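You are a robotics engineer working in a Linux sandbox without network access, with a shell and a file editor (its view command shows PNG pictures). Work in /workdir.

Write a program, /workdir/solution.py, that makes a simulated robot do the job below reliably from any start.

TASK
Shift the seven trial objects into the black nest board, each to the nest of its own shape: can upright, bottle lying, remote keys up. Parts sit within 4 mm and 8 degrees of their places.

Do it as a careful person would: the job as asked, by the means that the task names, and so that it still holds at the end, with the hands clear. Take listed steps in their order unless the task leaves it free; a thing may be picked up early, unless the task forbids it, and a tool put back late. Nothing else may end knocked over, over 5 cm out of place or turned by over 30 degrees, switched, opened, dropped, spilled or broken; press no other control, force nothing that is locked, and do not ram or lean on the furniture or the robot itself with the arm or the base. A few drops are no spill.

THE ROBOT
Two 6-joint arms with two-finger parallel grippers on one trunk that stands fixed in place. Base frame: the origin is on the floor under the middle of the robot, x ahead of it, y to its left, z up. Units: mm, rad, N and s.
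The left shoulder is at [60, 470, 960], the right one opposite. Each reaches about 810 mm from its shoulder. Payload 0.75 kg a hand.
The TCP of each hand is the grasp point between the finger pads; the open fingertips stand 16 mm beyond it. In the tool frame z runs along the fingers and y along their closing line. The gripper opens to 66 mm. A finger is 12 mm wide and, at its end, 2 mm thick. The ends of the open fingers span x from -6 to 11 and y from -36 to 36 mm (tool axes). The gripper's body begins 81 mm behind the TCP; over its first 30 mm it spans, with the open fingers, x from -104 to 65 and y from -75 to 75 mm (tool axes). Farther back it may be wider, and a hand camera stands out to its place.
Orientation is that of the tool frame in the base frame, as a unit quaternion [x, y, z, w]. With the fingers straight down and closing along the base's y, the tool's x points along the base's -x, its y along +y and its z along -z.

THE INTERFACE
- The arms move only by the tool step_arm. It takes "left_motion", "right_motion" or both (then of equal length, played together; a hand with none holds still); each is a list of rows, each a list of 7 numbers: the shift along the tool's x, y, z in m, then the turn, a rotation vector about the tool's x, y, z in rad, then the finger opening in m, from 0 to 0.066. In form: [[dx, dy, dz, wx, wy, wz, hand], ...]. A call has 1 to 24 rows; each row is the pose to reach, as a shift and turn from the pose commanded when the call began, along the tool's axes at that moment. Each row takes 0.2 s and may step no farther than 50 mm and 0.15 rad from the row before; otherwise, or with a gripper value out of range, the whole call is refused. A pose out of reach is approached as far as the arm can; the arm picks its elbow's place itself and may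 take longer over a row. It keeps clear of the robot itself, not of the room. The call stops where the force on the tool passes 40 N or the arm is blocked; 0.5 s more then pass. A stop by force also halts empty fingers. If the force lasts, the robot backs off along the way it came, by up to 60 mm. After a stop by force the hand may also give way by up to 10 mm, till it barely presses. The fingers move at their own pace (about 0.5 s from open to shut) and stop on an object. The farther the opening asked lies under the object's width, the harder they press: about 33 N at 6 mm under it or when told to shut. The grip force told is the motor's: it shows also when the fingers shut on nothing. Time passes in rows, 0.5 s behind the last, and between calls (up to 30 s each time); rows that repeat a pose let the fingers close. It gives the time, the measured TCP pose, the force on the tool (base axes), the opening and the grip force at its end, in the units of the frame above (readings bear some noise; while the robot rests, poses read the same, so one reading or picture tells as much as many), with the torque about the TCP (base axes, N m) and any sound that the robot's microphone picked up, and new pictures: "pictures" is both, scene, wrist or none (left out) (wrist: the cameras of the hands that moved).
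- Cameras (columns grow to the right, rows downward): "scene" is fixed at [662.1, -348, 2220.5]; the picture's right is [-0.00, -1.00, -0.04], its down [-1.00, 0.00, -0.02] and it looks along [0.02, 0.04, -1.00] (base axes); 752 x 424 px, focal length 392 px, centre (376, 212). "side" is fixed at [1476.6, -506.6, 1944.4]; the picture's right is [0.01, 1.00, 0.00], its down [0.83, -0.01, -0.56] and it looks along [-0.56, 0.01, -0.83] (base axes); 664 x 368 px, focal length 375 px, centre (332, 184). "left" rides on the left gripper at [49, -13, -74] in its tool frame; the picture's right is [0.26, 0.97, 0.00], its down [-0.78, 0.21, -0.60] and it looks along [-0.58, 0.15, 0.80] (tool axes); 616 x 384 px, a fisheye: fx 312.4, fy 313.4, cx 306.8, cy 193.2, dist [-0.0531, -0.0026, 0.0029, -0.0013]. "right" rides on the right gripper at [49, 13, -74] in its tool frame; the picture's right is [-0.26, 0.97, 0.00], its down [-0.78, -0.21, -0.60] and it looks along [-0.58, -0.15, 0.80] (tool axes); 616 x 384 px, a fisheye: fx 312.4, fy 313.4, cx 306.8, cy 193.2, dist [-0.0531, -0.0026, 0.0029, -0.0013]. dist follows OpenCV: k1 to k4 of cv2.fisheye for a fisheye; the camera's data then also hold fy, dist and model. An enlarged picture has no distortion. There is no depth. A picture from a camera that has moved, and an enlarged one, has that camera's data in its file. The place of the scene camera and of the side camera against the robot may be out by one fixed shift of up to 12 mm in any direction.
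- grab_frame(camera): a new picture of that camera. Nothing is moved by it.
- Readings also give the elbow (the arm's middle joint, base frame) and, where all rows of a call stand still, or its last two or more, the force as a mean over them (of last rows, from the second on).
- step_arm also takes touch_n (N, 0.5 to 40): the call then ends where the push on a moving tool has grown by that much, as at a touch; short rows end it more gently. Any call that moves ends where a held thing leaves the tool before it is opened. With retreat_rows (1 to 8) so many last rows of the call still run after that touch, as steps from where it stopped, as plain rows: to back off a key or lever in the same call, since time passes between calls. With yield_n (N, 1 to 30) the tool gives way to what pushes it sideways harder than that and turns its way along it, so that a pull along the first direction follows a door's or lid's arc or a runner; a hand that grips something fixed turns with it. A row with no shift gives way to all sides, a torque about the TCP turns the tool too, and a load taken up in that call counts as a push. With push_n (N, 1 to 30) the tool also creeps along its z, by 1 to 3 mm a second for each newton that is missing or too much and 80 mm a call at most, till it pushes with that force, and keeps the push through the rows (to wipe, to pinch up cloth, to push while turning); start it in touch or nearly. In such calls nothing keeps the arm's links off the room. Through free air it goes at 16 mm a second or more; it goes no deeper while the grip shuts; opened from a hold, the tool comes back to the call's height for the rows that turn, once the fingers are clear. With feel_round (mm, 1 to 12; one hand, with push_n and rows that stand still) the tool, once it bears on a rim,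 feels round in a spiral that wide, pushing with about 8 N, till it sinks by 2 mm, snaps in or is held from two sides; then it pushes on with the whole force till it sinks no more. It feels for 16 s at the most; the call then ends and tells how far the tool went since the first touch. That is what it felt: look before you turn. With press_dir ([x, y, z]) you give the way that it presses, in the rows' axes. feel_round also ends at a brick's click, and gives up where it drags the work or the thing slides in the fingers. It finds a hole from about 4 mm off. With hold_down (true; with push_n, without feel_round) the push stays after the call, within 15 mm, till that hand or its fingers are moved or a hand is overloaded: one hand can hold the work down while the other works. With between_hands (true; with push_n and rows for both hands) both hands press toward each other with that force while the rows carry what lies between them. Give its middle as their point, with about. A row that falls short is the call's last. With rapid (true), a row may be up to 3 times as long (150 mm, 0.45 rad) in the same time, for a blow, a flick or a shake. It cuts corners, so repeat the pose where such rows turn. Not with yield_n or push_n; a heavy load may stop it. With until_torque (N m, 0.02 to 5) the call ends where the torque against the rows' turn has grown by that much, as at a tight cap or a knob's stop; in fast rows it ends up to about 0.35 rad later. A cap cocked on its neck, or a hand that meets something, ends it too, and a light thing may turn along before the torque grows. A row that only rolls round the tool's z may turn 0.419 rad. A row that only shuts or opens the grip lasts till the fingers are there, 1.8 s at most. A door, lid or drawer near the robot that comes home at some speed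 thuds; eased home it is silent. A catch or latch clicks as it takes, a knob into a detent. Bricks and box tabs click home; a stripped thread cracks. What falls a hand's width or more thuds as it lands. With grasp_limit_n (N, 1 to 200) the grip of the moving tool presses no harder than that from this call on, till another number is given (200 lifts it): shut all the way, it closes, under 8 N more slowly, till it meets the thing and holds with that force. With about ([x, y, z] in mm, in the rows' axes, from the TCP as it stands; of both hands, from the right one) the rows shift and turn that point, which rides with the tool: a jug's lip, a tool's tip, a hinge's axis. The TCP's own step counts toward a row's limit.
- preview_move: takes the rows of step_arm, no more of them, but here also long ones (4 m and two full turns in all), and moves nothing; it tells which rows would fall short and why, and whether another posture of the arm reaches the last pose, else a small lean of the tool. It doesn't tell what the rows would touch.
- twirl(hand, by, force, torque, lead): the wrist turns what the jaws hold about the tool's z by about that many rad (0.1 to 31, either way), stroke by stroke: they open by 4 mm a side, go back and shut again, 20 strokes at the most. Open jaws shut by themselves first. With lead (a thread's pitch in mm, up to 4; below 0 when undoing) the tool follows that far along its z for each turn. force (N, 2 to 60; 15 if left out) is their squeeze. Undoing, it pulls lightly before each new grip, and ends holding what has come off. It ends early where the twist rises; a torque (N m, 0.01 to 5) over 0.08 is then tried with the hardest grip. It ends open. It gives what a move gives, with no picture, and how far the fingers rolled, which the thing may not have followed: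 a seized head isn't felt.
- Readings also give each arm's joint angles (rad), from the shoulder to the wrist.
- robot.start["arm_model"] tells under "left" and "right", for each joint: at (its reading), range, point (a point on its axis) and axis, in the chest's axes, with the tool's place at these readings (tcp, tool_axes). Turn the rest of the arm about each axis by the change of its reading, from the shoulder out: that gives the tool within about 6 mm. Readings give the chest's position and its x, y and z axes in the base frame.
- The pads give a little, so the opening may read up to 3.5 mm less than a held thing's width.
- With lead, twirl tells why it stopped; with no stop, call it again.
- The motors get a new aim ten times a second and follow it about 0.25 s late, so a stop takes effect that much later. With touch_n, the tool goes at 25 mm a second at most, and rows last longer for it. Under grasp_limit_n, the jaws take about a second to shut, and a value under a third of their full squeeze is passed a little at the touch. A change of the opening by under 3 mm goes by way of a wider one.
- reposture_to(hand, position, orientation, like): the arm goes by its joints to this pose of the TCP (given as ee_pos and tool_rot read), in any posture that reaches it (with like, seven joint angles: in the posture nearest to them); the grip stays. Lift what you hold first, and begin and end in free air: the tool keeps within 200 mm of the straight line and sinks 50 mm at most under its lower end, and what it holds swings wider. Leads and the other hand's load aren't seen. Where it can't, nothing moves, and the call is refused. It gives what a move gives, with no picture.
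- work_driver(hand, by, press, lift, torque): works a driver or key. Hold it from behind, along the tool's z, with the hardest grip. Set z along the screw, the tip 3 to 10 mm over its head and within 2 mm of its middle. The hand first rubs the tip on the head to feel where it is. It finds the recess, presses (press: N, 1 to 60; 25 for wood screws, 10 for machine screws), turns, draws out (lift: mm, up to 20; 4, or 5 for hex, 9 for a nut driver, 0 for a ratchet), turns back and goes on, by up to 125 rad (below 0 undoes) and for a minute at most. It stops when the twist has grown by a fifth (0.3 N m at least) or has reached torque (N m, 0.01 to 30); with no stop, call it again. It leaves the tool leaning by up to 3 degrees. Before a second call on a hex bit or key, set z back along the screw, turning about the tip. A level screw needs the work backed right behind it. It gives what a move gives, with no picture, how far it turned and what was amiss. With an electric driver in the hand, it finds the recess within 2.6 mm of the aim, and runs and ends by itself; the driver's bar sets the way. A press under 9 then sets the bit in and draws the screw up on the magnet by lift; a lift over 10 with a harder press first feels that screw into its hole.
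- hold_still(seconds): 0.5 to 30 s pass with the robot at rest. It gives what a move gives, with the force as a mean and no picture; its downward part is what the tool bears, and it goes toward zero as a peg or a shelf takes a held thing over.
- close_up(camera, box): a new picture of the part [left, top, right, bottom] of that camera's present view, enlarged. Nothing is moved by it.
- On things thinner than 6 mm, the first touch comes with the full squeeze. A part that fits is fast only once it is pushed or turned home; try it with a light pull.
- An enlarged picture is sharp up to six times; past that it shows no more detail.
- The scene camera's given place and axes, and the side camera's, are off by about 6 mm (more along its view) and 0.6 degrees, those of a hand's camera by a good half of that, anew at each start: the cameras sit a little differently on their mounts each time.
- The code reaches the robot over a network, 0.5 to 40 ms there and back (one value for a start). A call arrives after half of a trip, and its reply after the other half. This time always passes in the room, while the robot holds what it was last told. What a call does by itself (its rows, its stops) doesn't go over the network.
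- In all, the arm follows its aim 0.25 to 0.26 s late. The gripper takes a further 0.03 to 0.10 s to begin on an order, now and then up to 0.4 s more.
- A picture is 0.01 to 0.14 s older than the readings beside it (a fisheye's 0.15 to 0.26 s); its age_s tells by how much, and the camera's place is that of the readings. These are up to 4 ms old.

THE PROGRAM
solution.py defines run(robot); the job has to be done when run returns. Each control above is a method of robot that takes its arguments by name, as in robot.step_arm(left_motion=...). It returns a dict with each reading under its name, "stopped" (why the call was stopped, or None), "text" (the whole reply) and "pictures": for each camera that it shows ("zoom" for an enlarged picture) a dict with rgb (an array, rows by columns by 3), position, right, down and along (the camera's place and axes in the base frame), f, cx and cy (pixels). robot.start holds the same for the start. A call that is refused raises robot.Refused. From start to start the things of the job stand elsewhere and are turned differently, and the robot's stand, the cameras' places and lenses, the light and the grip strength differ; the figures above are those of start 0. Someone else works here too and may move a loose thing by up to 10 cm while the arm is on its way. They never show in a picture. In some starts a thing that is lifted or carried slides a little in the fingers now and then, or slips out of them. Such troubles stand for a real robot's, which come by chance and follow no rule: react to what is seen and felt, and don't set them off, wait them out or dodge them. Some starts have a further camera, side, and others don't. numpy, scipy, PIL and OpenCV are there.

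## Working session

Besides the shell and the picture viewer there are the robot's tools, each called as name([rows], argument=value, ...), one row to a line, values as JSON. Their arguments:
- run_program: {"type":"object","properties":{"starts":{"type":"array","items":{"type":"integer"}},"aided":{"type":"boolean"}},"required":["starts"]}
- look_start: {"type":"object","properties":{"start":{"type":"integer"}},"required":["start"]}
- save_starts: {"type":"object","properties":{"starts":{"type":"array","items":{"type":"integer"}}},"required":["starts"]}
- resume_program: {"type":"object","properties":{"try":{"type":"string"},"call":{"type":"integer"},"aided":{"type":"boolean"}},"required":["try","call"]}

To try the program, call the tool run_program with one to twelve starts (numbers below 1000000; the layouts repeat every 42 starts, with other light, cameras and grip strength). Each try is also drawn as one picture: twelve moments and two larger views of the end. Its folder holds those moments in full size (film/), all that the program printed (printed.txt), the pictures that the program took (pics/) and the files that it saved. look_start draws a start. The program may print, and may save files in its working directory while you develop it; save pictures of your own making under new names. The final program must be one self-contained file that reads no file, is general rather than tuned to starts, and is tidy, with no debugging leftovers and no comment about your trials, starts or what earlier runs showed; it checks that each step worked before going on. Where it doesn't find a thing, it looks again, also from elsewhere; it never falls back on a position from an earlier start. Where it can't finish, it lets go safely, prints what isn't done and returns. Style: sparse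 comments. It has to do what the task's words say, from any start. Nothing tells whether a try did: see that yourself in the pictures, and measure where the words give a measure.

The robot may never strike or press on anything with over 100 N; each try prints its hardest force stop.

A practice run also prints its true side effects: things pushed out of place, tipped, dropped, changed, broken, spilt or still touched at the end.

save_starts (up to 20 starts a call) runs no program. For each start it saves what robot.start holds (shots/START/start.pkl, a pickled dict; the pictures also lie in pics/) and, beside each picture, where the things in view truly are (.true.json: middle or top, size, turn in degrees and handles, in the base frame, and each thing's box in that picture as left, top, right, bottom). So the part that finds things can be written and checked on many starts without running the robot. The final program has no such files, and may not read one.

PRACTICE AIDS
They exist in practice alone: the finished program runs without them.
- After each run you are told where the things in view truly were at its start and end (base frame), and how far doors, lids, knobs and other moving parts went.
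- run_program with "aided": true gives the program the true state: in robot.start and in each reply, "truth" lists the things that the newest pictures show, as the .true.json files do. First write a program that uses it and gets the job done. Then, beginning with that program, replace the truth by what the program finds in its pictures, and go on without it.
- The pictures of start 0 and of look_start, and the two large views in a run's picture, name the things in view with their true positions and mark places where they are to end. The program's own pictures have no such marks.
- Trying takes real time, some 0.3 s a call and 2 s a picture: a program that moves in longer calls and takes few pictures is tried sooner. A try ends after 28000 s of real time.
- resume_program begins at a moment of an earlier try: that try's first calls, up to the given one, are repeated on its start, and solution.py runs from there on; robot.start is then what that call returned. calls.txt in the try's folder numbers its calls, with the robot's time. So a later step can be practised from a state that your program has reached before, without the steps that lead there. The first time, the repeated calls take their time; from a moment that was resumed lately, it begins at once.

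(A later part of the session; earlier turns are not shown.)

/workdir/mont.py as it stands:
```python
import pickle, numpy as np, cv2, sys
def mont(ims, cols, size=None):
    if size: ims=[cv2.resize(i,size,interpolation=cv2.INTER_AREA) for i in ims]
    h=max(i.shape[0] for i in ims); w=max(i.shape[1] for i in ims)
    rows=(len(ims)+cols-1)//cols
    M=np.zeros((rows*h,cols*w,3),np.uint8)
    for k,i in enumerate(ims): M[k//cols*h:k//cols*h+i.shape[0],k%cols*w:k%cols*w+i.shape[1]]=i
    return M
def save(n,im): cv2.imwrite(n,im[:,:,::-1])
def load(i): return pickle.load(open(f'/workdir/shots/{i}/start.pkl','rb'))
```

View /workdir/v/a.png

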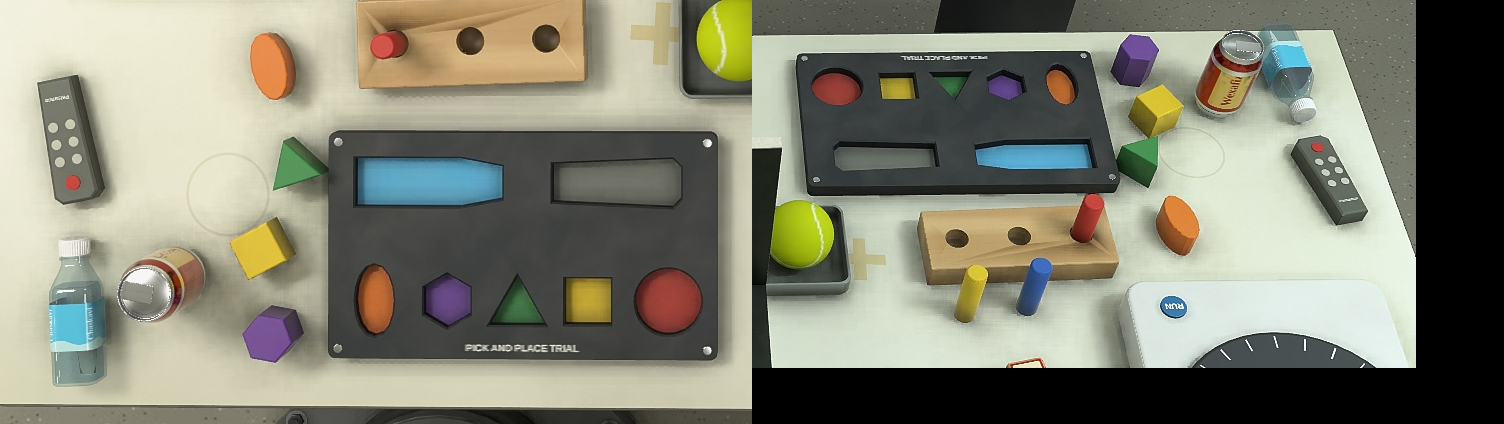

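View /workdir/v/b.png

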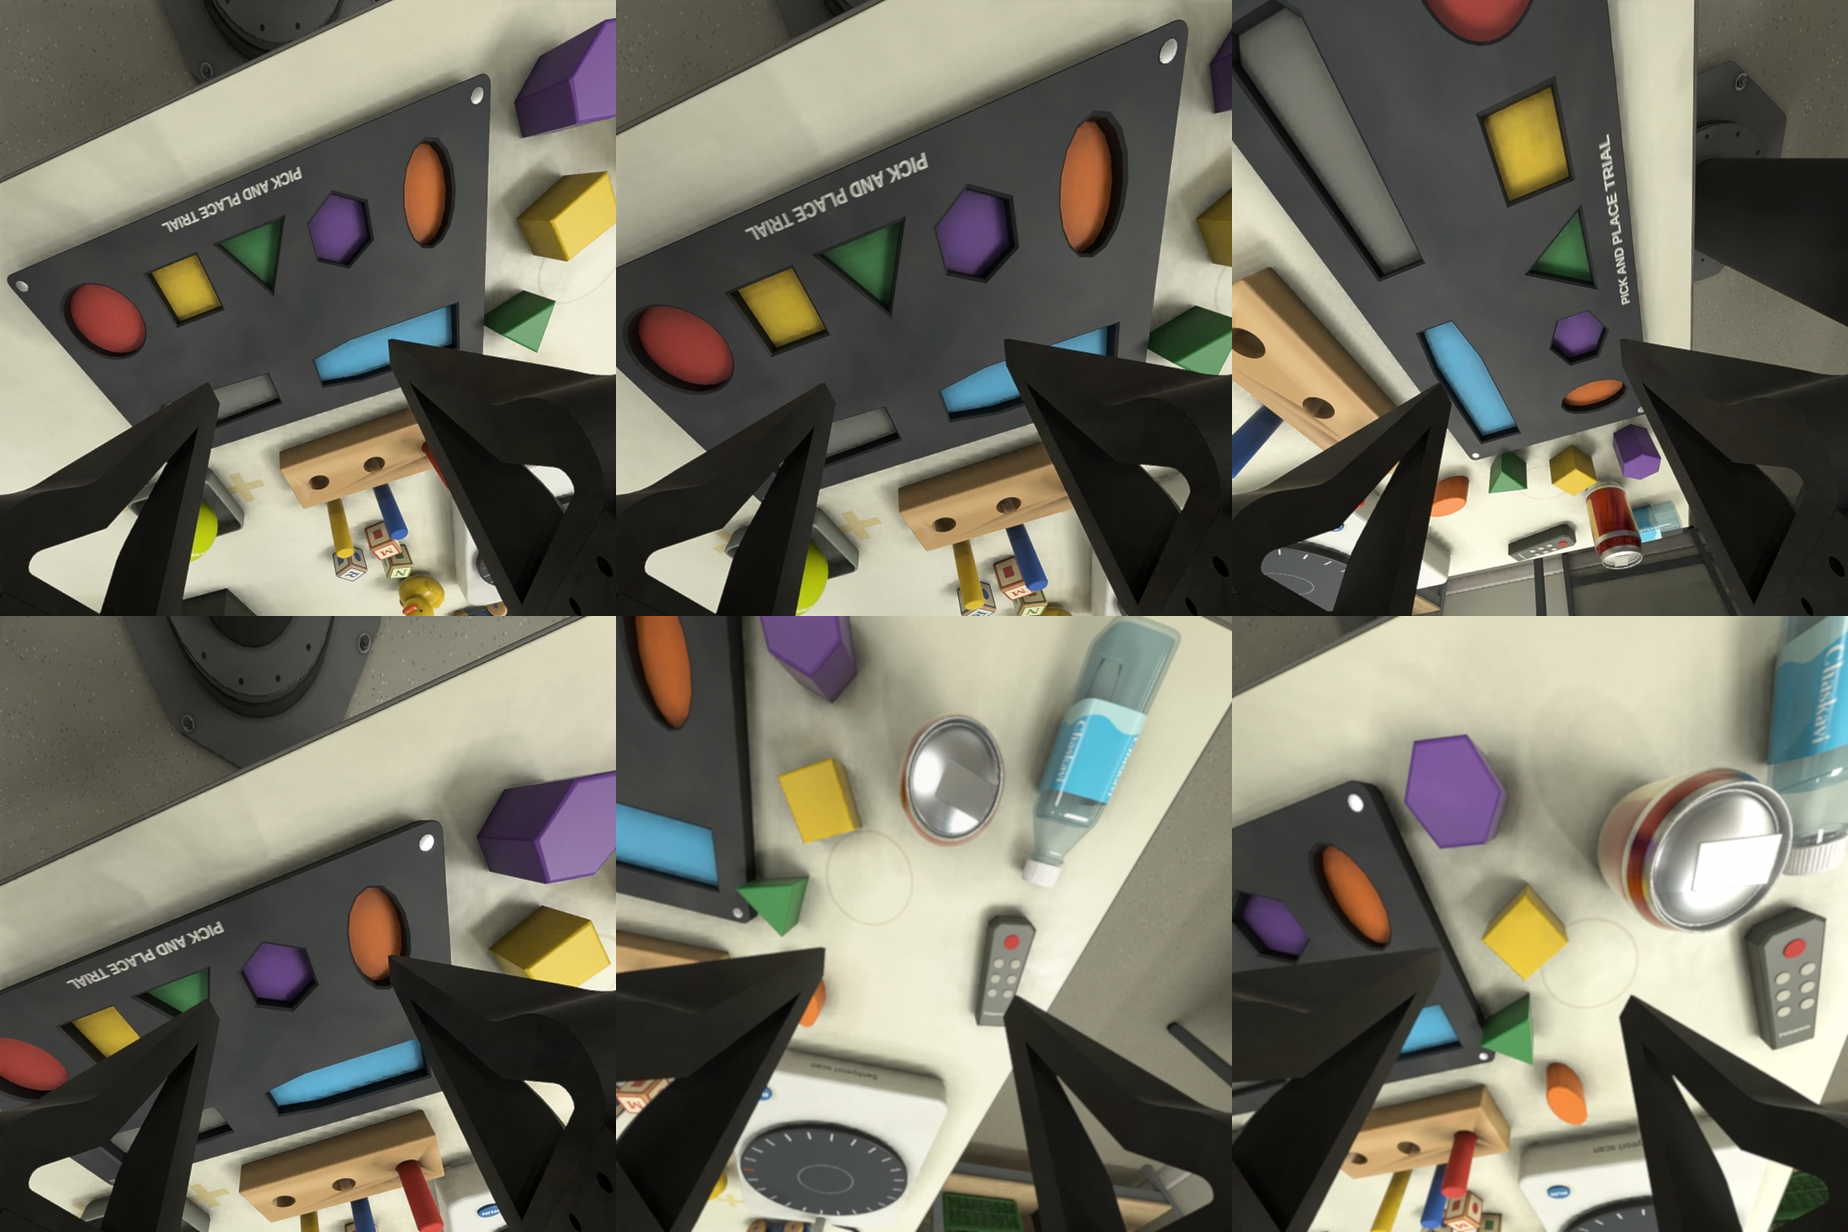

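```bash
cd /workdir; cat > kin.py <<'E'
import numpy as np
from scipy.spatial.transform import Rotation as Rot
SIDE={'left':-1,'right':1}
UPPER,BEND,FORE,HAND=305.85,0.1960,300.0,199.8
def rz(a): c,s=np.cos(a),np.sin(a); return np.array([[c,-s,0],[s,c,0],[0,0,1.]])
def ry(a): c,s=np.cos(a),np.sin(a); return np.array([[c,0,s],[0,1,0],[-s,0,c]])
def fk(h,q):
    s=SIDE[h]; S=np.array([60,-470*s,960.])
    A=rz(s*q[0]); E=S+A@ry(q[1]+BEND)@[0,0,UPPER]; B=A@ry(q[1]+q[2]); W=E+B@[0,0,FORE]
    R=B@rz(s*q[3])@ry(q[4])@rz(s*q[5])
    return W+R[:,2]*HAND,R
def ik(h,p,R):
    s=SIDE[h]; S=np.array([60,-470*s,960.])
    w=p-R[:,2]*HAND-S; yaw=np.arctan2(w[1],w[0]); r=np.hypot(w[0],w[1]); d=np.linalg.norm(w)
    a=np.arccos((UPPER**2+d*d-FORE**2)/(2*UPPER*d)); b=np.arccos((FORE**2+d*d-UPPER**2)/(2*FORE*d))
    e=np.arctan2(r,w[2]); q1=e-a-BEND; q2=e+b-q1
    M=(rz(yaw)@ry(e+b)).T@R
    return np.array([s*yaw,q1,q2,s*np.arctan2(M[1,2],M[0,2]),np.arccos(M[2,2]),s*np.arctan2(M[2,1],-M[2,0])])
E
python3 -c "
from kin import *
import pickle
np.set_printoptions(precision=4,suppress=True,linewidth=150)
L=pickle.load(open('runs/005_start0/log.pkl','rb'))
for t,r in L:
  if t=='move':
    for h in ['right']:
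      q=np.array(r[h+'_joint angles'])[[0,1,3,4,5,6]]
      p,R=fk(h,q); P=np.array(r[h+'_ee_pos']); Q=Rot.from_quat(r[h+'_tool_rot']).as_matrix()
      print(p-P,ik(h,P,Q)-q)
"
cat > solution.py <<'E'
import numpy as np, pickle, time
from scipy.spatial.transform import Rotation as Rot
LOG=[]
def run(robot):
    s=robot.start
    LOG.append(('start',None,s))
    cmd={h:(np.array(s[h+'_ee_pos']),Rot.from_quat(s[h+'_tool_rot'])) for h in('left','right')}
    def rec(tag,r,c=None):
        LOG.append((tag,c,r)); return r
    def move(h,p,R,w=0.066,pics=None,hold=1,tag='move',n=1,**kw):
        p=np.array(p,float)
        p0,R0=cmd[h]
        d=R0.inv().apply(p-p0)/1000; v=(R0.inv()*R).as_rotvec()
        n=int(max(n,np.ceil(np.linalg.norm(d)/0.035),np.ceil(np.linalg.norm(v)/0.14)))
        rows=[[*(d*k/n),*(v*k/n),w] for k in list(range(1,n+1))+[n]*hold]
        a={h+'_motion':[[float(x) for x in r] for r in rows]}
        if pics: a['pictures']=pics
        r=robot.step_arm(**a,**kw); cmd[h]=(p,R)
        if r['stopped']: print(r['text'])
        return rec(tag,r,(h,p,R.as_matrix()))
    def down(yaw=0,tilt=0):
        return Rot.from_euler('z',yaw,degrees=True)*Rot.from_quat([0,1,0,0])*Rot.from_euler('y',tilt,degrees=True)
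    def zoom(cam,P,half,tag):
        c=s['pictures'][cam]; d=np.array(P)-c['position']; z=d@c['along']
        u=c['cx']+c['f']*(d@c['right'])/z; v=c['cy']+c['f']*(d@c['down'])/z; k=half*c['f']/z
        H,W=c['rgb'].shape[:2]
        return rec(tag,robot.close_up(camera=cam,box=[int(max(0,u-k*W/H)),int(max(0,v-k)),int(min(W,u+k*W/H)),int(min(H,v+k))]))
    move('right',[250,-400,1050],down()); move('left',[250,400,1050],down())
    zoom('scene',[420,-165,760],110,'board'); zoom('scene',[460,100,760],150,'objs')
    # gripper shape
    move('right',[560,-330,1300],down(0,-90)); zoom('scene',[480,-330,1300],110,'grip'); 
    move('right',[560,-330,1300],down(0,-90),w=0.03,hold=4); zoom('scene',[480,-330,1300],110,'grip')
    move('right',[560,-330,1300],down(0,-90)*Rot.from_euler('z',90,degrees=True)); zoom('scene',[480,-330,1300],110,'grip')
    move('right',[560,-330,1300],down(0,-90)*Rot.from_euler('z',-90,degrees=True)); zoom('scene',[480,-330,1300],110,'grip')
    move('right',[560,-330,1300],down(0,-90))
    move('right',[400,-250,950],down())
    for w in (0.066,0.05,0.035,0.02,0.0):
        move('right',[400,-450,900],down(),w=w,hold=4,pics='wrist',tag='open'); rec('openz',robot.close_up(camera='right',box=[150,60,470,300]))
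    rng=np.random.default_rng(0)
    p=np.array([420,-165,850.])
    move('right',p,down())
    for ax in range(3):
        for d in [2]*6+[-2]*12+[2]*6:
            p=p+np.eye(3)[ax]*d*(2 if ax==2 else 1); move('right',p,down(),tag='step')
    for k in range(12):
        move('right',p,down(k if k<6 else 12-2*k+6),tag='step')
    for k in range(40):
        move('right',np.array([420,-165,860.])+rng.normal(size=3)*[10,10,8],down(*rng.normal(size=2)*3),tag='rand',n=rng.integers(1,5),hold=rng.integers(0,3))
    rec('still',robot.hold_still(seconds=3))
    move('right',[250,-400,950],down())
    for p,y,t in [([470,110,960],0,0),([430,110,950],-90,0),([400,190,900],0,10),([520,190,900],0,10),([420,190,900],90,0),([400,186,900],-90,0)]:
        move('left',p,down(y,t),pics='wrist')
        rec('zoom',robot.close_up(camera='left',box=[180,0,436,200]))
    pickle.dump(LOG,open('log.pkl','wb'))
E
```

```text
[ 0.07   -0.1555  0.0056] [ 0.0015 -0.0004  0.0003 -0.0009 -0.0006  0.0033]
[-0.0698 -0.0654 -0.2814] [ 0.0008 -0.0006 -0.0005 -0.0008  0.0001  0.0024]
[ 0.3075 -0.2456  0.1435] [ 0.0009 -0.0011  0.0023 -0.0002 -0.0027  0.0003]
[-0.1554  0.5508  0.1744] [-0.0008  0.      0.0006 -0.0006  0.0005  0.0009]
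[-0.0524  0.0733 -0.293 ] [-0.0007 -0.0011  0.0008  0.0014 -0.0007 -0.0003]
[-0.4419 -0.0322  0.0665] [-0.0005  0.001  -0.0014 -0.0002  0.      0.0013]
[ 0.2311 -0.2533 -0.0227] [ 0.     -0.0007  0.0011  0.0018 -0.0014  0.0006]
[-0.0343 -0.1713  0.4505] [ 0.      0.0011 -0.0002  0.0005 -0.0008  0.0013]
[0.1269 0.4074 0.3736] [-0.      0.0004  0.0007 -0.0009  0.0005  0.0023]
[0.3534 0.2919 0.0524] [-0.001  -0.0006  0.0013  0.0023  0.0002  0.0006]
[ 0.1329 -0.1209  0.246 ] [-0.      0.0006 -0.0002  0.0011  0.0002  0.0029]
[-0.1455  0.0758 -0.9065] [-0.0008 -0.0023  0.0012  0.0015 -0.0005 -0.    ]
[-0.1016 -0.0295  0.0133] [-0.0011 -0.0013  0.0011  0.0012 -0.0022  0.0006]
[ 0.0376 -0.0246  0.3161] [ 0.0014  0.0007  0.0006 -0.0015 -0.0009  0.0013]
[-0.1666 -0.1038  0.2373] [ 0.0003  0.0004  0.0005 -0.0004 -0.0018 -0.0003]
[0.0334 0.2962 0.0373] [-0.0007 -0.0013  0.0012 -0.0004 -0.0008  0.0007]
[-0.2439 -0.015  -0.2902] [-0.0002 -0.001  -0.0002 -0.0004 -0.0007  0.0002]
[-0.0439 -0.015  -0.0902] [ 0.0002 -0.0013  0.0008 -0.0003 -0.0013  0.0007]
```

run_program(starts=[0])

```text
start 0: the program ran to its end; ended at 193 s after 163 calls; force stops 0; side effects: none; picture: runs/006_start0/film.png
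truly, at the start (base frame, mm): mini can middle [405.0, 109.0, 794.0], turned 170.0 degrees; mini bottle middle [380.0, 186.0, 768.0], turned -177.0 degrees; mini remote middle [515.0, 195.0, 759.0], turned -169.0 degrees; wooden cube middle [430.0, 37.0, 767.0], turned -152.0 degrees; three-sided prism middle [493.0, 3.0, 768.0], turned 168.0 degrees; six-sided prism middle [363.0, 27.0, 771.0], turned -10.0 degrees; oval block middle [574.0, 30.0, 765.0], turned -76.0 degrees; wooden peg middle [593.0, -70.0, 793.0], turned -90.0 degrees; turntable run button middle [688.0, -5.0, 790.0], slid to -0.0 (shut 0.0, open 2.0); peg board middle [595.0, -130.0, 764.0], turned -88.0 degrees; wooden peg middle [660.0, -128.0, 785.0], turned -90.0 degrees; wooden peg middle [667.0, -188.0, 785.0], turned -90.0 degrees; tennis ball middle [597.0, -342.0, 787.0], turned -89.0 degrees
truly, at the end (base frame, mm): mini can middle [485.0, 88.0, 794.0], turned 176.0 degrees; mini bottle middle [380.0, 186.0, 768.0], turned -177.0 degrees; mini remote middle [515.0, 195.0, 759.0], turned -169.0 degrees; wooden cube middle [430.0, 37.0, 767.0], turned -152.0 degrees; three-sided prism middle [493.0, 3.0, 768.0], turned 168.0 degrees; six-sided prism middle [363.0, 27.0, 771.0], turned -10.0 degrees; oval block middle [574.0, 30.0, 765.0], turned -76.0 degrees; wooden peg middle [593.0, -70.0, 793.0], turned -90.0 degrees; turntable run button middle [688.0, -5.0, 790.0], slid to -0.0 (shut 0.0, open 2.0); tennis ball middle [597.0, -342.0, 787.0], turned -89.0 degrees; peg board middle [595.0, -130.0, 764.0], turned -88.0 degrees; small grey tray middle [597.0, -342.0, 761.0], turned -89.0 degrees; wooden peg middle [660.0, -128.0, 785.0], turned -90.0 degrees
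truly, parts that move: turntable run button slides from 0 (shut) to 2 (open) mm: -0 at the start, -0 to -0 on the way, -0 at the end; turntable platter turns from 0 (shut) to 360 (open) degrees: 0 at the start, 0 to 0 on the way, 0 at the end
```

```bash
ls /workdir/runs
```

```text
002_start1
005_start0
006_start0
```

```bash
cd /workdir; python3 -c "
from mont import *
import pickle
L=pickle.load(open('runs/006_start0/log.pkl','rb'))
Z=lambda tag:[r['pictures']['zoom'] for t,c,r in L if t==tag]
save('v/a.png',mont([z['rgb'] for z in Z('grip')+Z('board')+Z('objs')],2))
save('v/b.png',mont([z['rgb'] for z in Z('zoom')],3))
for z in Z('grip')+Z('board')+Z('zoom')+Z('openz'): print(z['rgb'].shape,z['f'],z['cx'],z['cy'],z['along'],z['age_s'])
"
```

```text
(424, 752, 3) 1765.7 348.9 -166.9 [ 0.0183  0.0362 -0.9992] 0.094
(424, 752, 3) 1765.7 348.9 -166.9 [ 0.0183  0.0362 -0.9992] 0.057
(424, 752, 3) 1765.7 348.9 -166.9 [ 0.0183  0.0362 -0.9992] 0.081
(424, 752, 3) 1765.7 348.9 -166.9 [ 0.0183  0.0362 -0.9992] 0.097
(424, 752, 3) 2803.6 630.2 -300.1 [ 0.0183  0.0362 -0.9992] 0.096
(616, 616, 3) 580.5 304.3 533.2 [ 0.5794  0.1472 -0.8016] 0.221
(616, 616, 3) 580.5 304.3 533.2 [ 0.1439 -0.5582 -0.8171] 0.232
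(616, 616, 3) 580.5 304.3 533.2 [ 0.4155  0.1589 -0.8957] 0.219
(616, 616, 3) 580.5 304.3 533.2 [ 0.4324  0.1459 -0.8898] 0.246
(616, 616, 3) 580.5 304.3 533.2 [-0.1666  0.5857 -0.7932] 0.223
(616, 616, 3) 580.5 304.3 533.2 [ 0.1421 -0.5639 -0.8135] 0.226
(616, 616, 3) 492.2 300.0 336.8 [ 0.5636 -0.1442 -0.8134] 0.183
(616, 616, 3) 492.2 300.0 336.8 [ 0.5632 -0.1399 -0.8144] 0.166
(616, 616, 3) 492.2 300.0 336.8 [ 0.5633 -0.1402 -0.8143] 0.172
(616, 616, 3) 492.2 300.0 336.8 [ 0.5635 -0.1405 -0.8141] 0.165
(616, 616, 3) 492.2 300.0 336.8 [ 0.5637 -0.1409 -0.8139] 0.172
```

View /workdir/v/a.png

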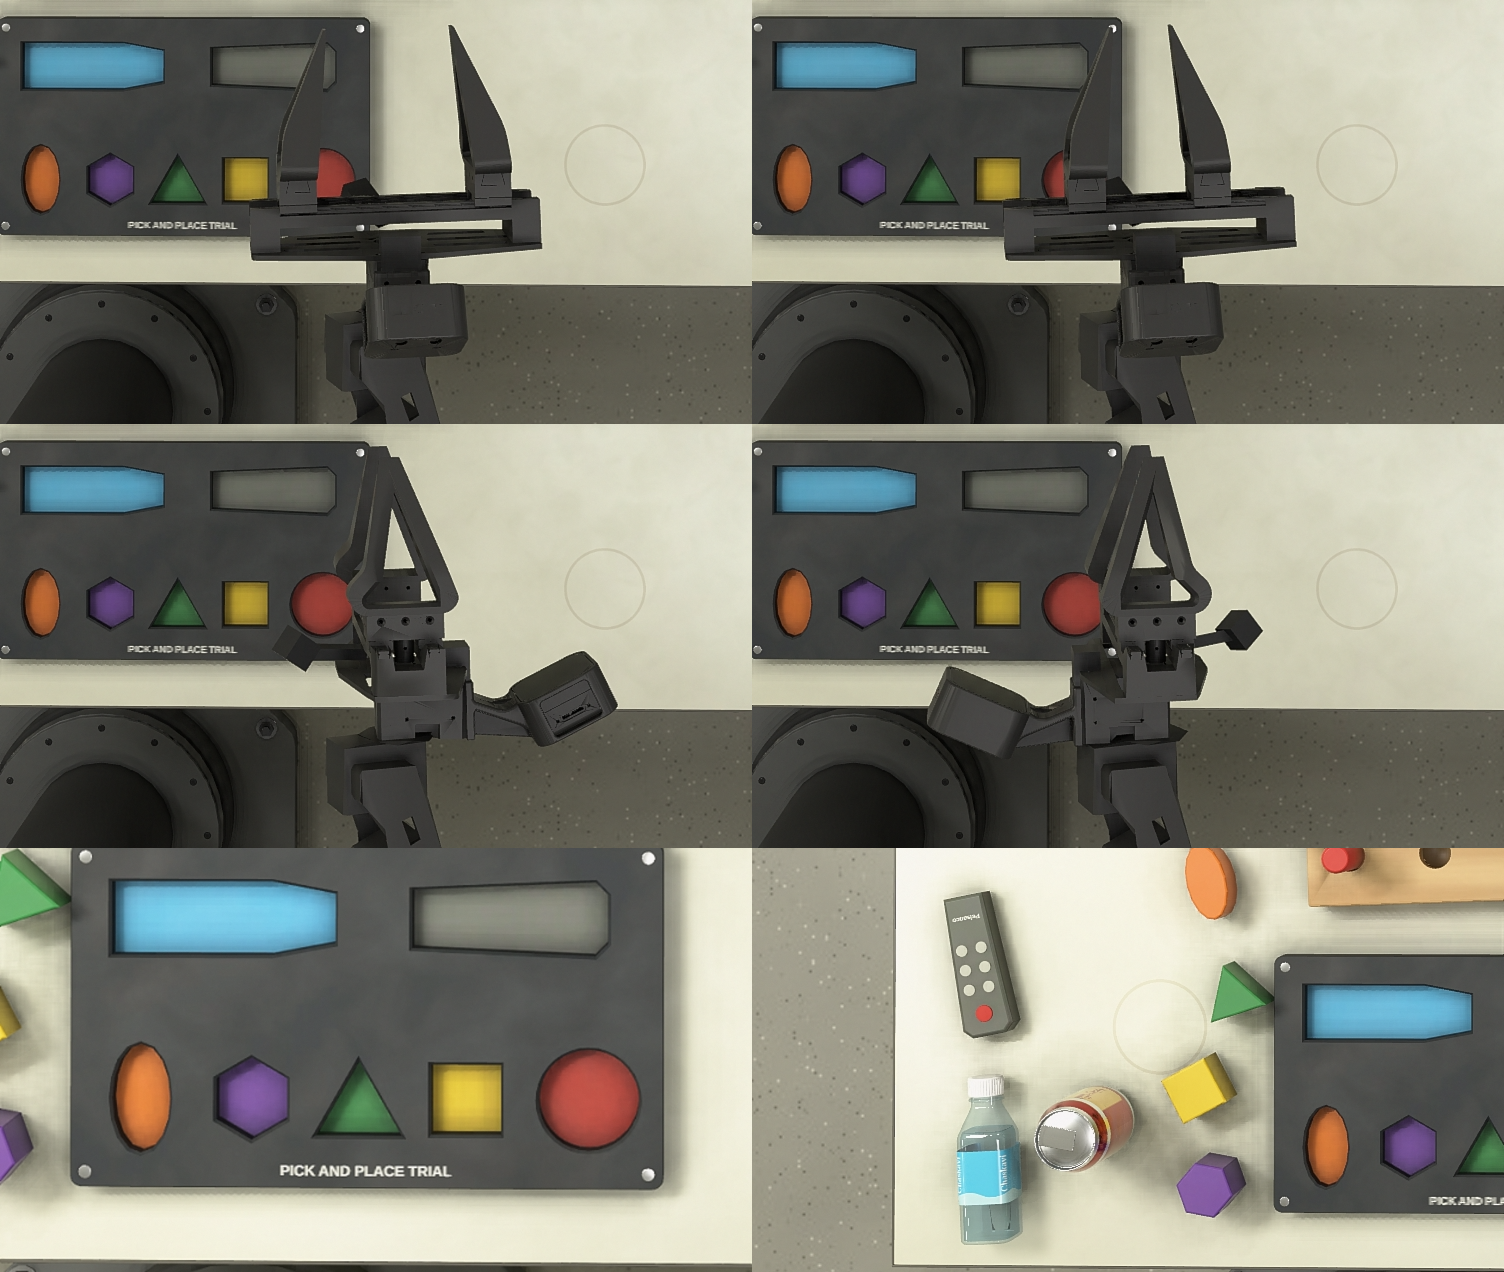

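View /workdir/v/b.png

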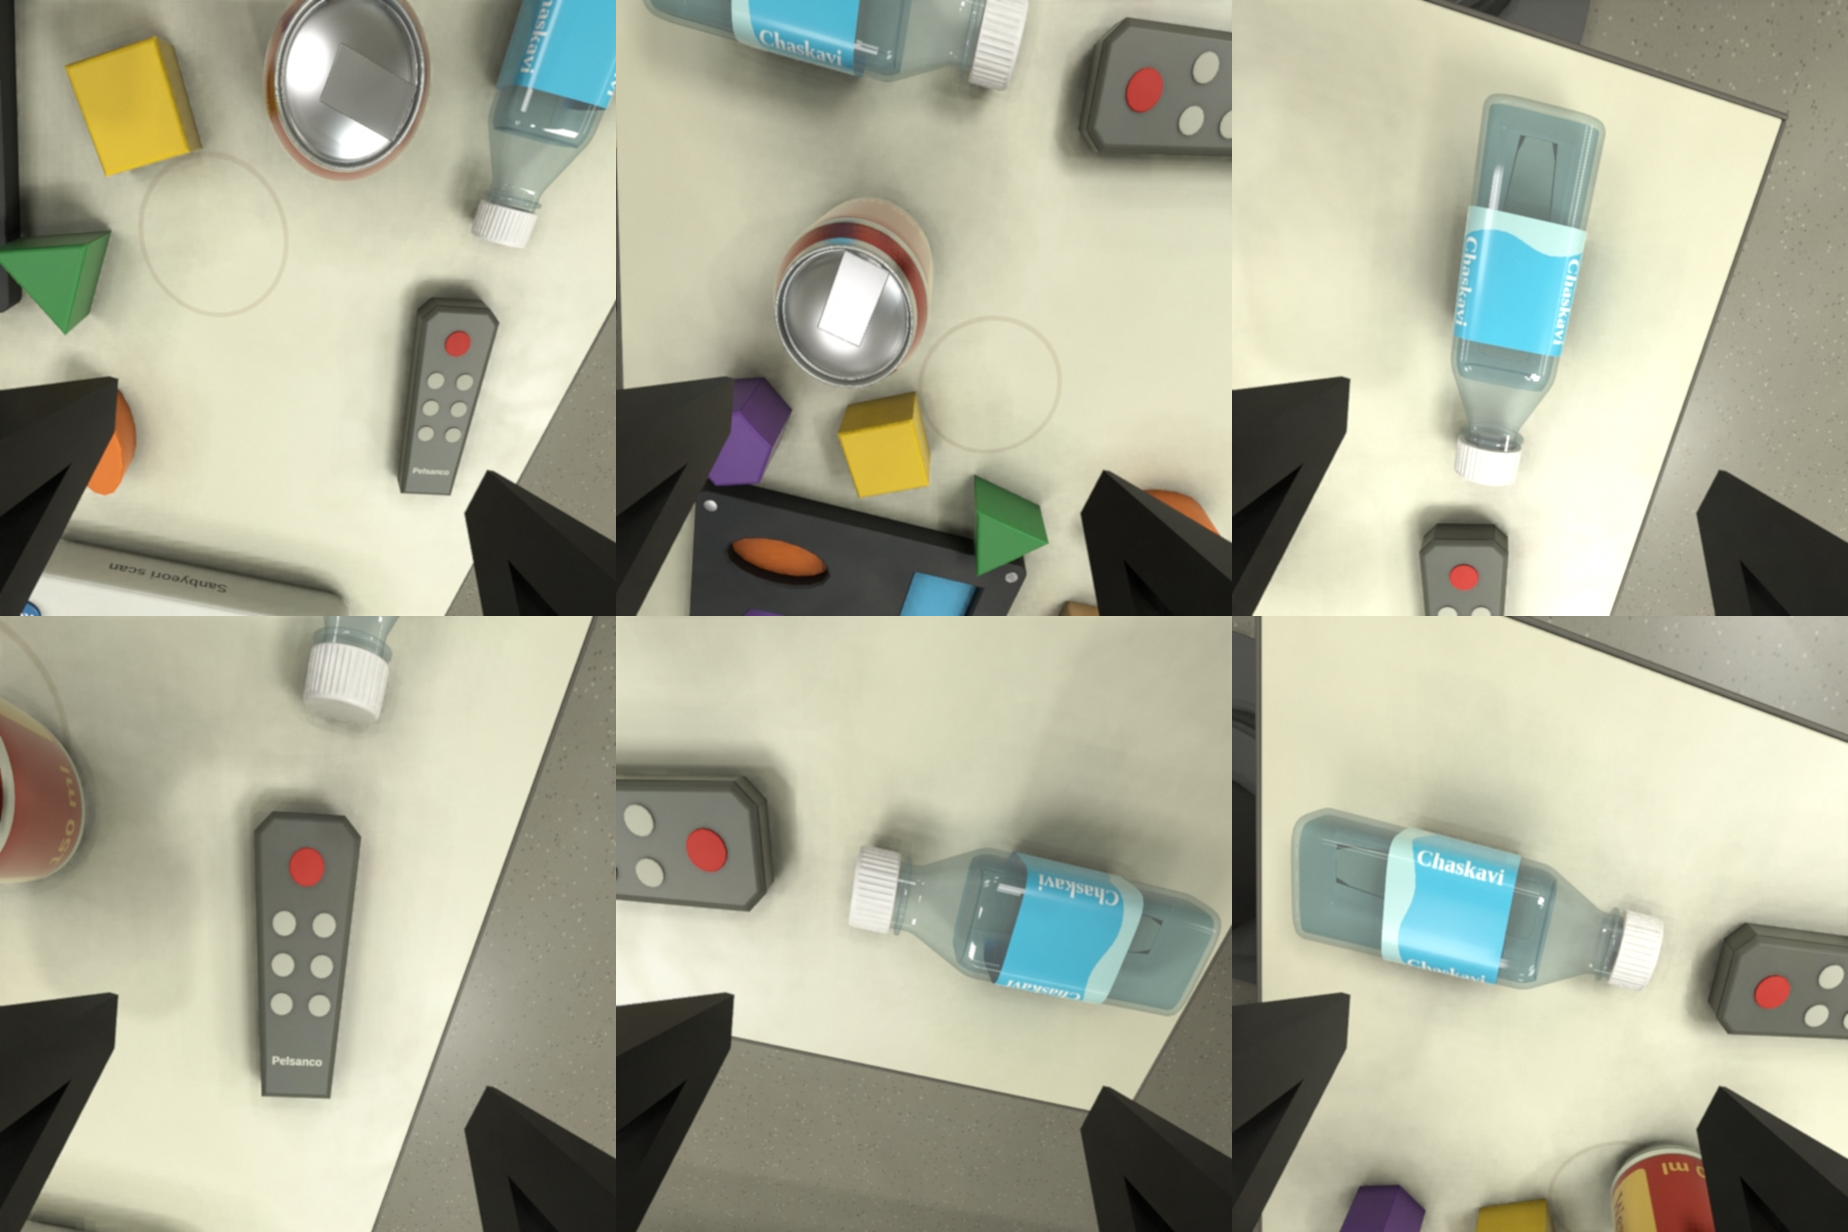

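```bash
cd /workdir; python3 -c "
from kin import *
import pickle
np.set_printoptions(precision=1,suppress=True,linewidth=170)
L=pickle.load(open('runs/006_start0/log.pkl','rb'))
k=0
for t,c,r in L:
  if t in('step','rand','still'):
    h='right'
    q=np.array(r[h+'_joint angles'])[[0,1,3,4,5,6]]
    if c: qc=ik(h,c[1],c[2])
    if t=='still' or k<48 and k%2==0 or 48<=k<72 or 72<=k<84 and k%2==0 or 84<=k<100: print(t,(qc*1000).round(0).astype(int),((q-qc)*1000).round(0).astype(int),(np.array(r[h+'_ee_pos'])-c[1]) if c else r[h+'_ee_pos'],r[h+'_ft_force'])
    k+=1
"

```

```text
step [ 700  543 1499    0 1100  700] [-5 -7  5  9 -4 -9] [ 0.3 -1.   2.3] [-13.2, -10.5, 0.1]
step [ 695  553 1482    0 1107  695] [  0 -10   9   9  -4  -4] [-1.4  0.7  2.4] [-12.2, -9.7, 0.2]
step [ 689  562 1466    0 1114  689] [  2 -10  11   9  -6  -3] [-2.4  1.1  2.2] [-11.1, -10.3, -0.3]
step [ 689  562 1466    0 1114  689] [ 0 -3 -2  9  0 -5] [-0.1  1.9  2. ] [-2.8, -2.1, 0.1]
step [ 695  553 1482    0 1107  695] [ -4   6 -11   9   1  -7] [ 1.8  1.4 -0.2] [6.6, 4.8, 2.3]
step [ 700  543 1499    0 1100  700] [ -4  16 -10   7   5  -7] [ 0.6  0.5 -4.6] [10.9, 7.5, 0.5]
step [ 706  534 1515    0 1092  706] [ -3  23 -11   7   4  -8] [-0.5  0.1 -8.4] [11.2, 8.4, -1.3]
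step [ 711  525 1531    0 1086  711] [-2 27 -9  7  3 -8] [ -0.9  -0.5 -10.2] [13.6, 10.6, -2.9]
step [ 717  516 1547    0 1079  717] [-1 30 -9  7  1 -7] [ -0.9  -0.2 -11.5] [12.7, 11.2, -3.3]
step [ 717  516 1547    0 1079  717] [ 0 22  3  7 -2 -5] [ -3.4  -0.6 -10.6] [5.3, 2.7, -4.3]
step [ 711  525 1531    0 1086  711] [ 5 13 15  7 -6 -1] [-6.1 -1.  -9.5] [-5.3, -3.6, -4.8]
step [ 706  534 1515    0 1092  706] [ 1  4 16  7 -6 -6] [-4.3 -1.6 -5.4] [-8.1, -5.4, -3.5]
step [ 706  543 1500    0 1099  706] [ -3  -5  15   7  -8 -10] [-1.7 -2.1 -1.4] [-10.2, -9.9, -1.0]
step [ 713  550 1486    0 1105  713] [ -4 -11  13   7  -7 -10] [-0.9 -1.5  2.1] [-11.9, -11.7, -0.4]
step [ 719  558 1472    0 1111  719] [ -3 -12  10   7  -6  -9] [-0.5 -1.3  2.5] [-11.8, -10.2, -0.3]
step [ 719  558 1472    0 1111  719] [ 0 -5 -1  7  1 -5] [-0.3  1.3  3. ] [-1.4, -0.9, 0.9]
step [ 713  550 1486    0 1105  713] [ 3  2 -4  7  3 -3] [-1.2  2.5  0.2] [7.1, 6.4, 2.8]
step [ 706  543 1500    0 1099  706] [ 3  9 -3  7  1 -3] [-1.8  1.7 -3.7] [9.2, 8.0, 1.0]
step [ 700  535 1514    0 1093  700] [ 2 17 -4  7  1 -4] [-2.2  1.4 -6.7] [10.1, 8.4, -1.7]
step [ 693  527 1527    0 1087  693] [ 2 23 -5  7  2 -4] [-2.2  0.9 -8.9] [12.4, 10.2, -2.3]
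step [ 686  520 1541    0 1081  686] [ 2 25 -9  7  6 -4] [-2.3  0.6 -9.4] [12.6, 12.3, -3.0]
step [ 686  520 1541    0 1081  686] [-2 21  0  7  1 -9] [-2.  -2.1 -9.6] [0.8, 0.4, -5.0]
step [ 693  527 1527    0 1087  693] [ -5  12  12   7  -3 -11] [-2.8 -4.4 -9.2] [-2.1, -4.0, -5.4]
step [ 700  535 1514    0 1093  700] [ -5   4   6   7   0 -11] [-1.2 -2.3 -3.6] [-7.6, -6.6, -3.0]
step [ 703  533 1503    0 1106  703] [-5  6  7  7 -5 -8] [-1.  -1.9 -5.1] [-7.2, -8.2, -3.1]
step [ 703  527 1499    0 1117  703] [-3 12  5  7 -2 -8] [-2.3 -2.3 -8.1] [-5.8, -5.3, -5.2]
step [ 703  521 1494    0 1127  703] [-3 18  7  7 -3 -8] [ -2.3  -2.7 -10.8] [-1.6, -2.4, -5.7]
step [ 703  515 1489    0 1137  703] [-3 24 10  7 -6 -8] [ -3.2  -3.  -14.1] [-2.1, -2.8, -7.0]
step [ 703  509 1484    0 1148  703] [-3 29  8  7 -5 -8] [ -3.3  -3.3 -16.1] [-2.1, -1.7, -8.4]
step [ 703  504 1479    0 1159  703] [-3 28 12  7 -7 -8] [ -3.6  -3.3 -15.9] [-1.6, -1.8, -7.7]
step [ 703  509 1484    0 1148  703] [-3 22  5  7  4 -8] [ -3.2  -3.  -11.5] [3.4, 2.1, -4.6]
step [ 703  515 1489    0 1137  703] [-3 16  0  7  6 -8] [-1.8 -1.6 -7.2] [2.8, 1.8, -2.0]
step [ 703  521 1494    0 1127  703] [-3 10 -5  7  4 -8] [ 0.  -0.3 -3.1] [6.7, 4.9, 0.0]
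step [ 703  527 1499    0 1117  703] [-3  2 -8  7  4 -7] [1.2 1.2 0.7] [6.8, 5.1, 1.9]
step [ 703  533 1503    0 1106  703] [-3 -4 -4  7  2 -7] [0.9 1.  2.7] [6.6, 4.8, 2.7]
step [ 703  539 1507    0 1096  703] [ -3 -10  -3   7   2  -7] [1.  1.  4.9] [5.1, 4.3, 4.8]
step [ 703  545 1511    0 1086  703] [ -1 -13  -5   7   1  -7] [1.7 1.8 7.2] [3.3, 3.2, 5.1]
step [ 703  551 1515    0 1076  703] [ -1 -12  -4   7   1  -7] [1.9 1.7 7.2] [2.9, 3.1, 4.7]
step [ 703  558 1518    0 1066  703] [ -3 -15   0   7  -1  -7] [1.7 1.5 7.1] [4.3, 2.7, 5.0]
step [ 703  564 1522    0 1056  703] [ -3 -12  -4   7   2  -7] [1.9 1.5 7.2] [1.9, 1.6, 4.0]
step [ 703  571 1525    0 1046  703] [ -3 -11  -5   7  -1  -7] [2.4 1.8 6.4] [2.9, 2.1, 4.6]
step [ 703  578 1528    0 1036  703] [ -3 -13  -3   7  -1  -7] [2.2 1.6 6.3] [3.5, 3.4, 5.2]
step [ 703  571 1525    0 1046  703] [-3 -6  2  7 -8 -7] [1.4 1.  2.2] [0.0, -0.4, 1.3]
step [ 703  564 1522    0 1056  703] [-3  1  3  7 -4 -7] [-0.7 -0.7 -1.9] [-5.0, -4.9, -2.2]
step [ 703  558 1518    0 1066  703] [-3  7  7  7 -5 -7] [-2.1 -1.6 -5.9] [-4.4, -4.1, -3.7]
step [ 703  551 1515    0 1076  703] [-3 14  9  7 -6 -7] [-2.9 -2.3 -9.3] [-5.8, -5.6, -4.8]
step [ 703  545 1511    0 1086  703] [-3 20  7  7 -4 -7] [ -3.3  -2.7 -11.9] [-4.4, -3.4, -5.9]
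step [ 703  539 1507    0 1096  703] [-1 26  8  7 -5 -7] [ -4.   -3.3 -14.9] [-1.5, -2.7, -7.2]
step [ 703  539 1507    0 1096  703] [-1 26  8  7 -5 -7] [ -3.7  -3.1 -14.4] [-1.6, -1.6, -7.0]
step [ 703  539 1507    0 1096  668] [-1 25  3  5  5 -3] [ -3.5  -2.9 -12.7] [5.2, 4.7, -4.2]
step [ 703  539 1507    0 1096  633] [-1 23  1  5  5  4] [ -3.   -2.7 -11.7] [-3.6, -2.6, -6.2]
step [ 703  539 1507    0 1096  598] [-1 23 -1  5  7  2] [ -3.1  -2.5 -10.6] [-3.4, -4.3, -5.3]
step [ 703  539 1507    0 1096  668] [-1 23 -3  5  7 -7] [ -2.7  -2.2 -10.2] [0.0, -1.0, -4.5]
step [ 703  539 1507    0 1096  738] [-1 21 -3  7  4 -7] [-2.3 -1.1 -9.7] [8.1, 5.3, -3.2]
rand [ 707  503 1513  -20 1104  710] [ 0 31 -7  4  6  7] [ -1.9  -0.7 -12.6] [6.1, 5.4, -5.3]
rand [ 710  567 1441  -26 1111  787] [ -3 -14  13   9  -1  -9] [-2.2 -1.8  2.9] [-11.6, -9.9, 1.2]
rand [ 741  471 1625  -23 1025  792] [-1 30 -9  2  6 -3] [ -0.7  -1.1 -10.5] [12.5, 11.3, -3.5]
rand [ 723  539 1474  -24 1101  661] [ 5 -5 -1  3  4  4] [-2.2  2.5  2.7] [-12.1, -10.1, 0.0]
rand [ 699  545 1481  -18 1098  755] [ 4 -7 -8  2  5 -3] [0.3 3.7 6.1] [2.5, 2.5, 4.0]
rand [ 710  503 1536    8 1111  679] [ -3  33 -12   4  -3   2] [  1.3   0.2 -11.3] [12.8, 10.0, -2.9]
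rand [ 727  466 1575  -46 1049  671] [-3 28 -8 11  3  1] [ -1.3   0.2 -10.7] [13.4, 10.7, -2.4]
rand [ 677  607 1343   51 1251  676] [  2 -12  13   5  -8  -8] [-2.7  0.6  1.8] [-13.9, -11.6, -1.1]
rand [ 700  590 1369    0 1183  763] [-4  5 -6  7  6 -7] [ 0.5 -0.3 -1.2] [9.9, 6.9, 1.2]
rand [ 745  469 1579  -47 1047  731] [-1 25 -6  5  5  2] [-1.  -0.8 -9.6] [11.7, 11.3, -2.1]
rand [ 685  478 1523   12 1153  706] [ 3 14 13  5 -3 -3] [-4.8 -1.1 -9.2] [-1.3, -0.6, -5.6]
rand [ 702  583 1374    2 1187  816] [  0 -11   8   7   0  -3] [-1.7 -0.3  2.8] [-12.4, -12.0, -0.4]
rand [ 689  499 1485  -26 1132  769] [ 4 28 -7  5  2  2] [ -2.5   1.8 -11.3] [12.5, 12.3, -2.7]
rand [ 739  555 1436  -15 1137  779] [ -1 -10   6  -1   3  -2] [-0.4 -1.8  3.7] [-10.8, -11.3, 0.8]
rand [ 741  482 1552  -28 1077  687] [ -1  31 -20   5  16   1] [-0.1  0.8 -9.6] [12.4, 11.7, -3.0]
rand [ 728  560 1445   10 1146  762] [ 2 -5 -3  2  8 -5] [-0.7  1.   3.3] [-6.0, -5.3, 1.9]
still [ 752  435 1715 -151  884  892] [-2 21 -6  8  6 -7] [405.8, -177.8, 837.3] [9.1, 7.9, -4.2]
```

```bash
cd /workdir; cat > rect.py <<'E'
from mont import *
def proj(c,P):
    d=P-c['position']; z=d@c['along']
    return np.stack([c['cx']+c['f']*(d@c['right'])/z, c['cy']+c['f']*(d@c['down'])/z],-1)
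def rectify(c,x0,x1,y0,y1,z,k):
    X,Y=np.meshgrid(np.arange(x1,x0,-1/k),np.arange(y1,y0,-1/k),indexing='ij')
    uv=proj(c,np.stack([X,Y,np.full_like(X,z)],-1)).astype(np.float32)
    return cv2.remap(c['rgb'],uv[...,0]-.5,uv[...,1]-.5,cv2.INTER_CUBIC)
E
python3 -c "
from rect import *
L=pickle.load(open('runs/006_start0/log.pkl','rb'))
Z=lambda tag:[r['pictures']['zoom'] for t,c,r in L if t==tag]
im=rectify(Z('board')[0],310,510,-340,0,766,5)
im=(255*(im/255.)**0.7).astype(np.uint8)
save('v/a.png',im); print(im.shape)
"

```

```text
(1000, 1700, 3)
```

View /workdir/v/a.png

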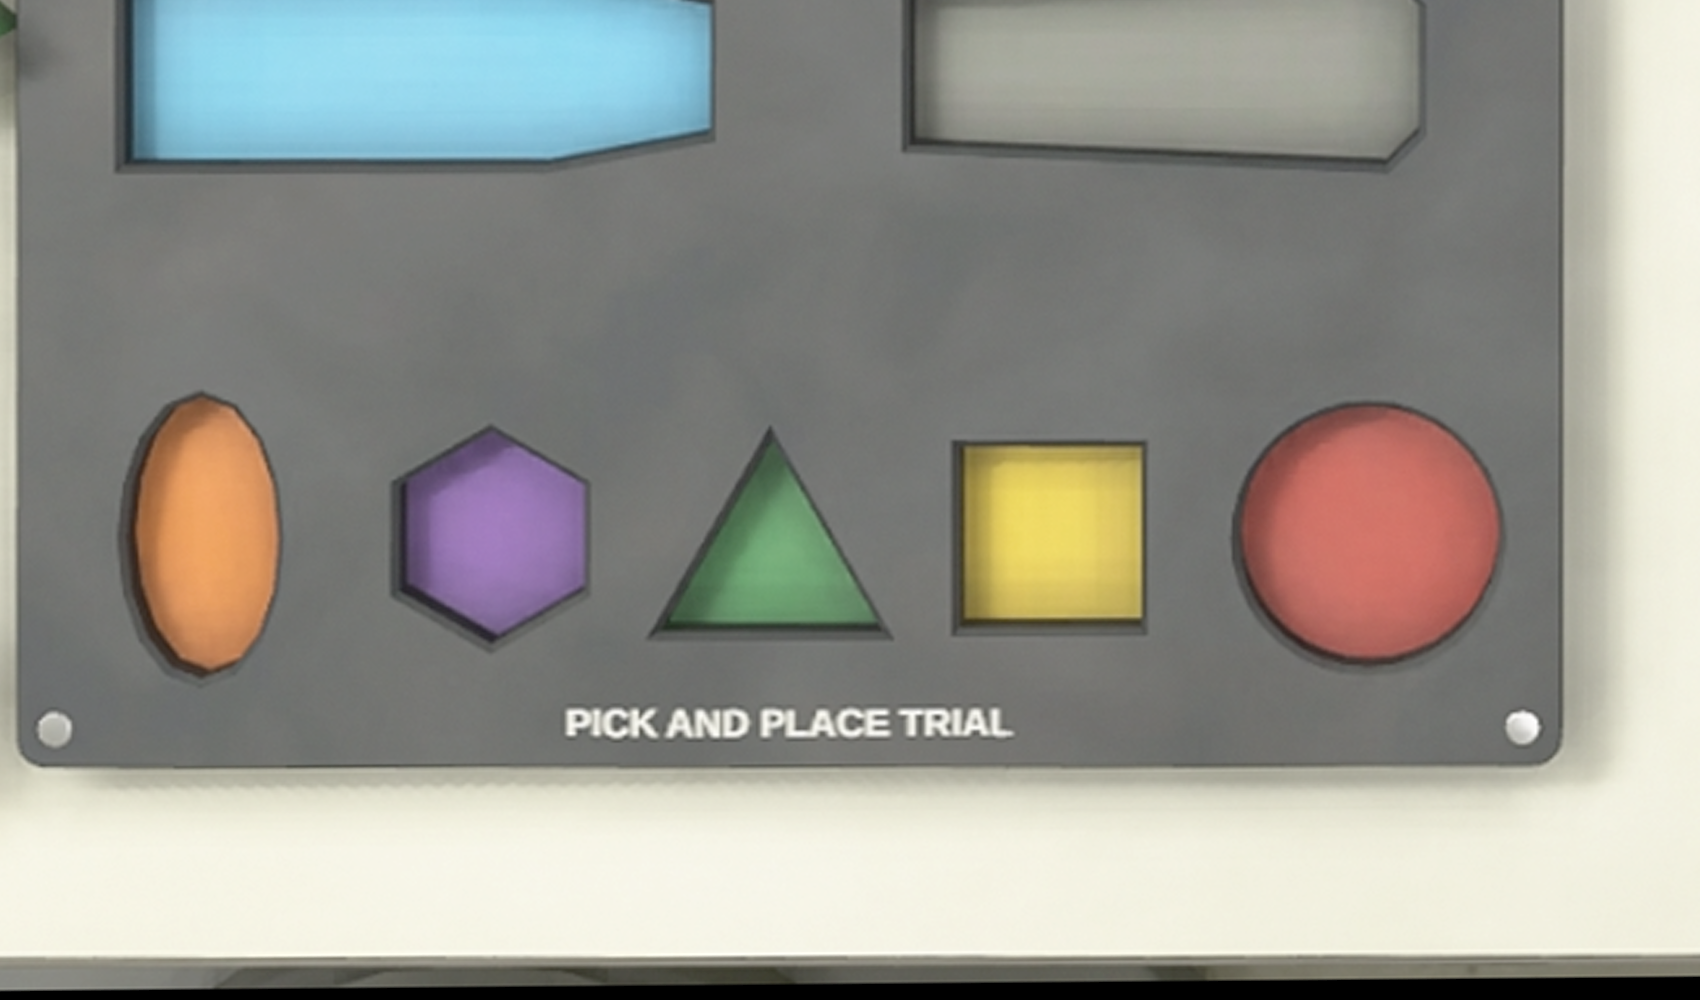

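```bash
cd /workdir; python3 -c "
from rect import *
L=pickle.load(open('runs/005_start0/log.pkl','rb'))
Z=[r['pictures']['zoom'] for t,r in L if 'zoom' in r.get('pictures',{})]
f=lambda im:cv2.resize((255*(im/255.)**0.6).astype(np.uint8),None,fx=3,fy=3,interpolation=cv2.INTER_CUBIC)
a=f(Z[4]['rgb'][100:330,190:530]); b=f(Z[6]['rgb'][0:300,0:360][:230,:340])
L=pickle.load(open('runs/006_start0/log.pkl','rb'))
o=[r['pictures']['zoom']['rgb'] for t,c,r in L if t=='openz']
g=lambda im:(255*(im/255.)**0.55).astype(np.uint8)
save('v/a.png',np.vstack([mont([a,b],2)[:,:1848],mont([g(o[0]),g(o[2]),g(o[4])],3)]))
print([r['right_width'] for t,c,r in L if t=='open'])
"

```

```text
[66.1, 49.7, 35.0, 19.9, 0.0]
```

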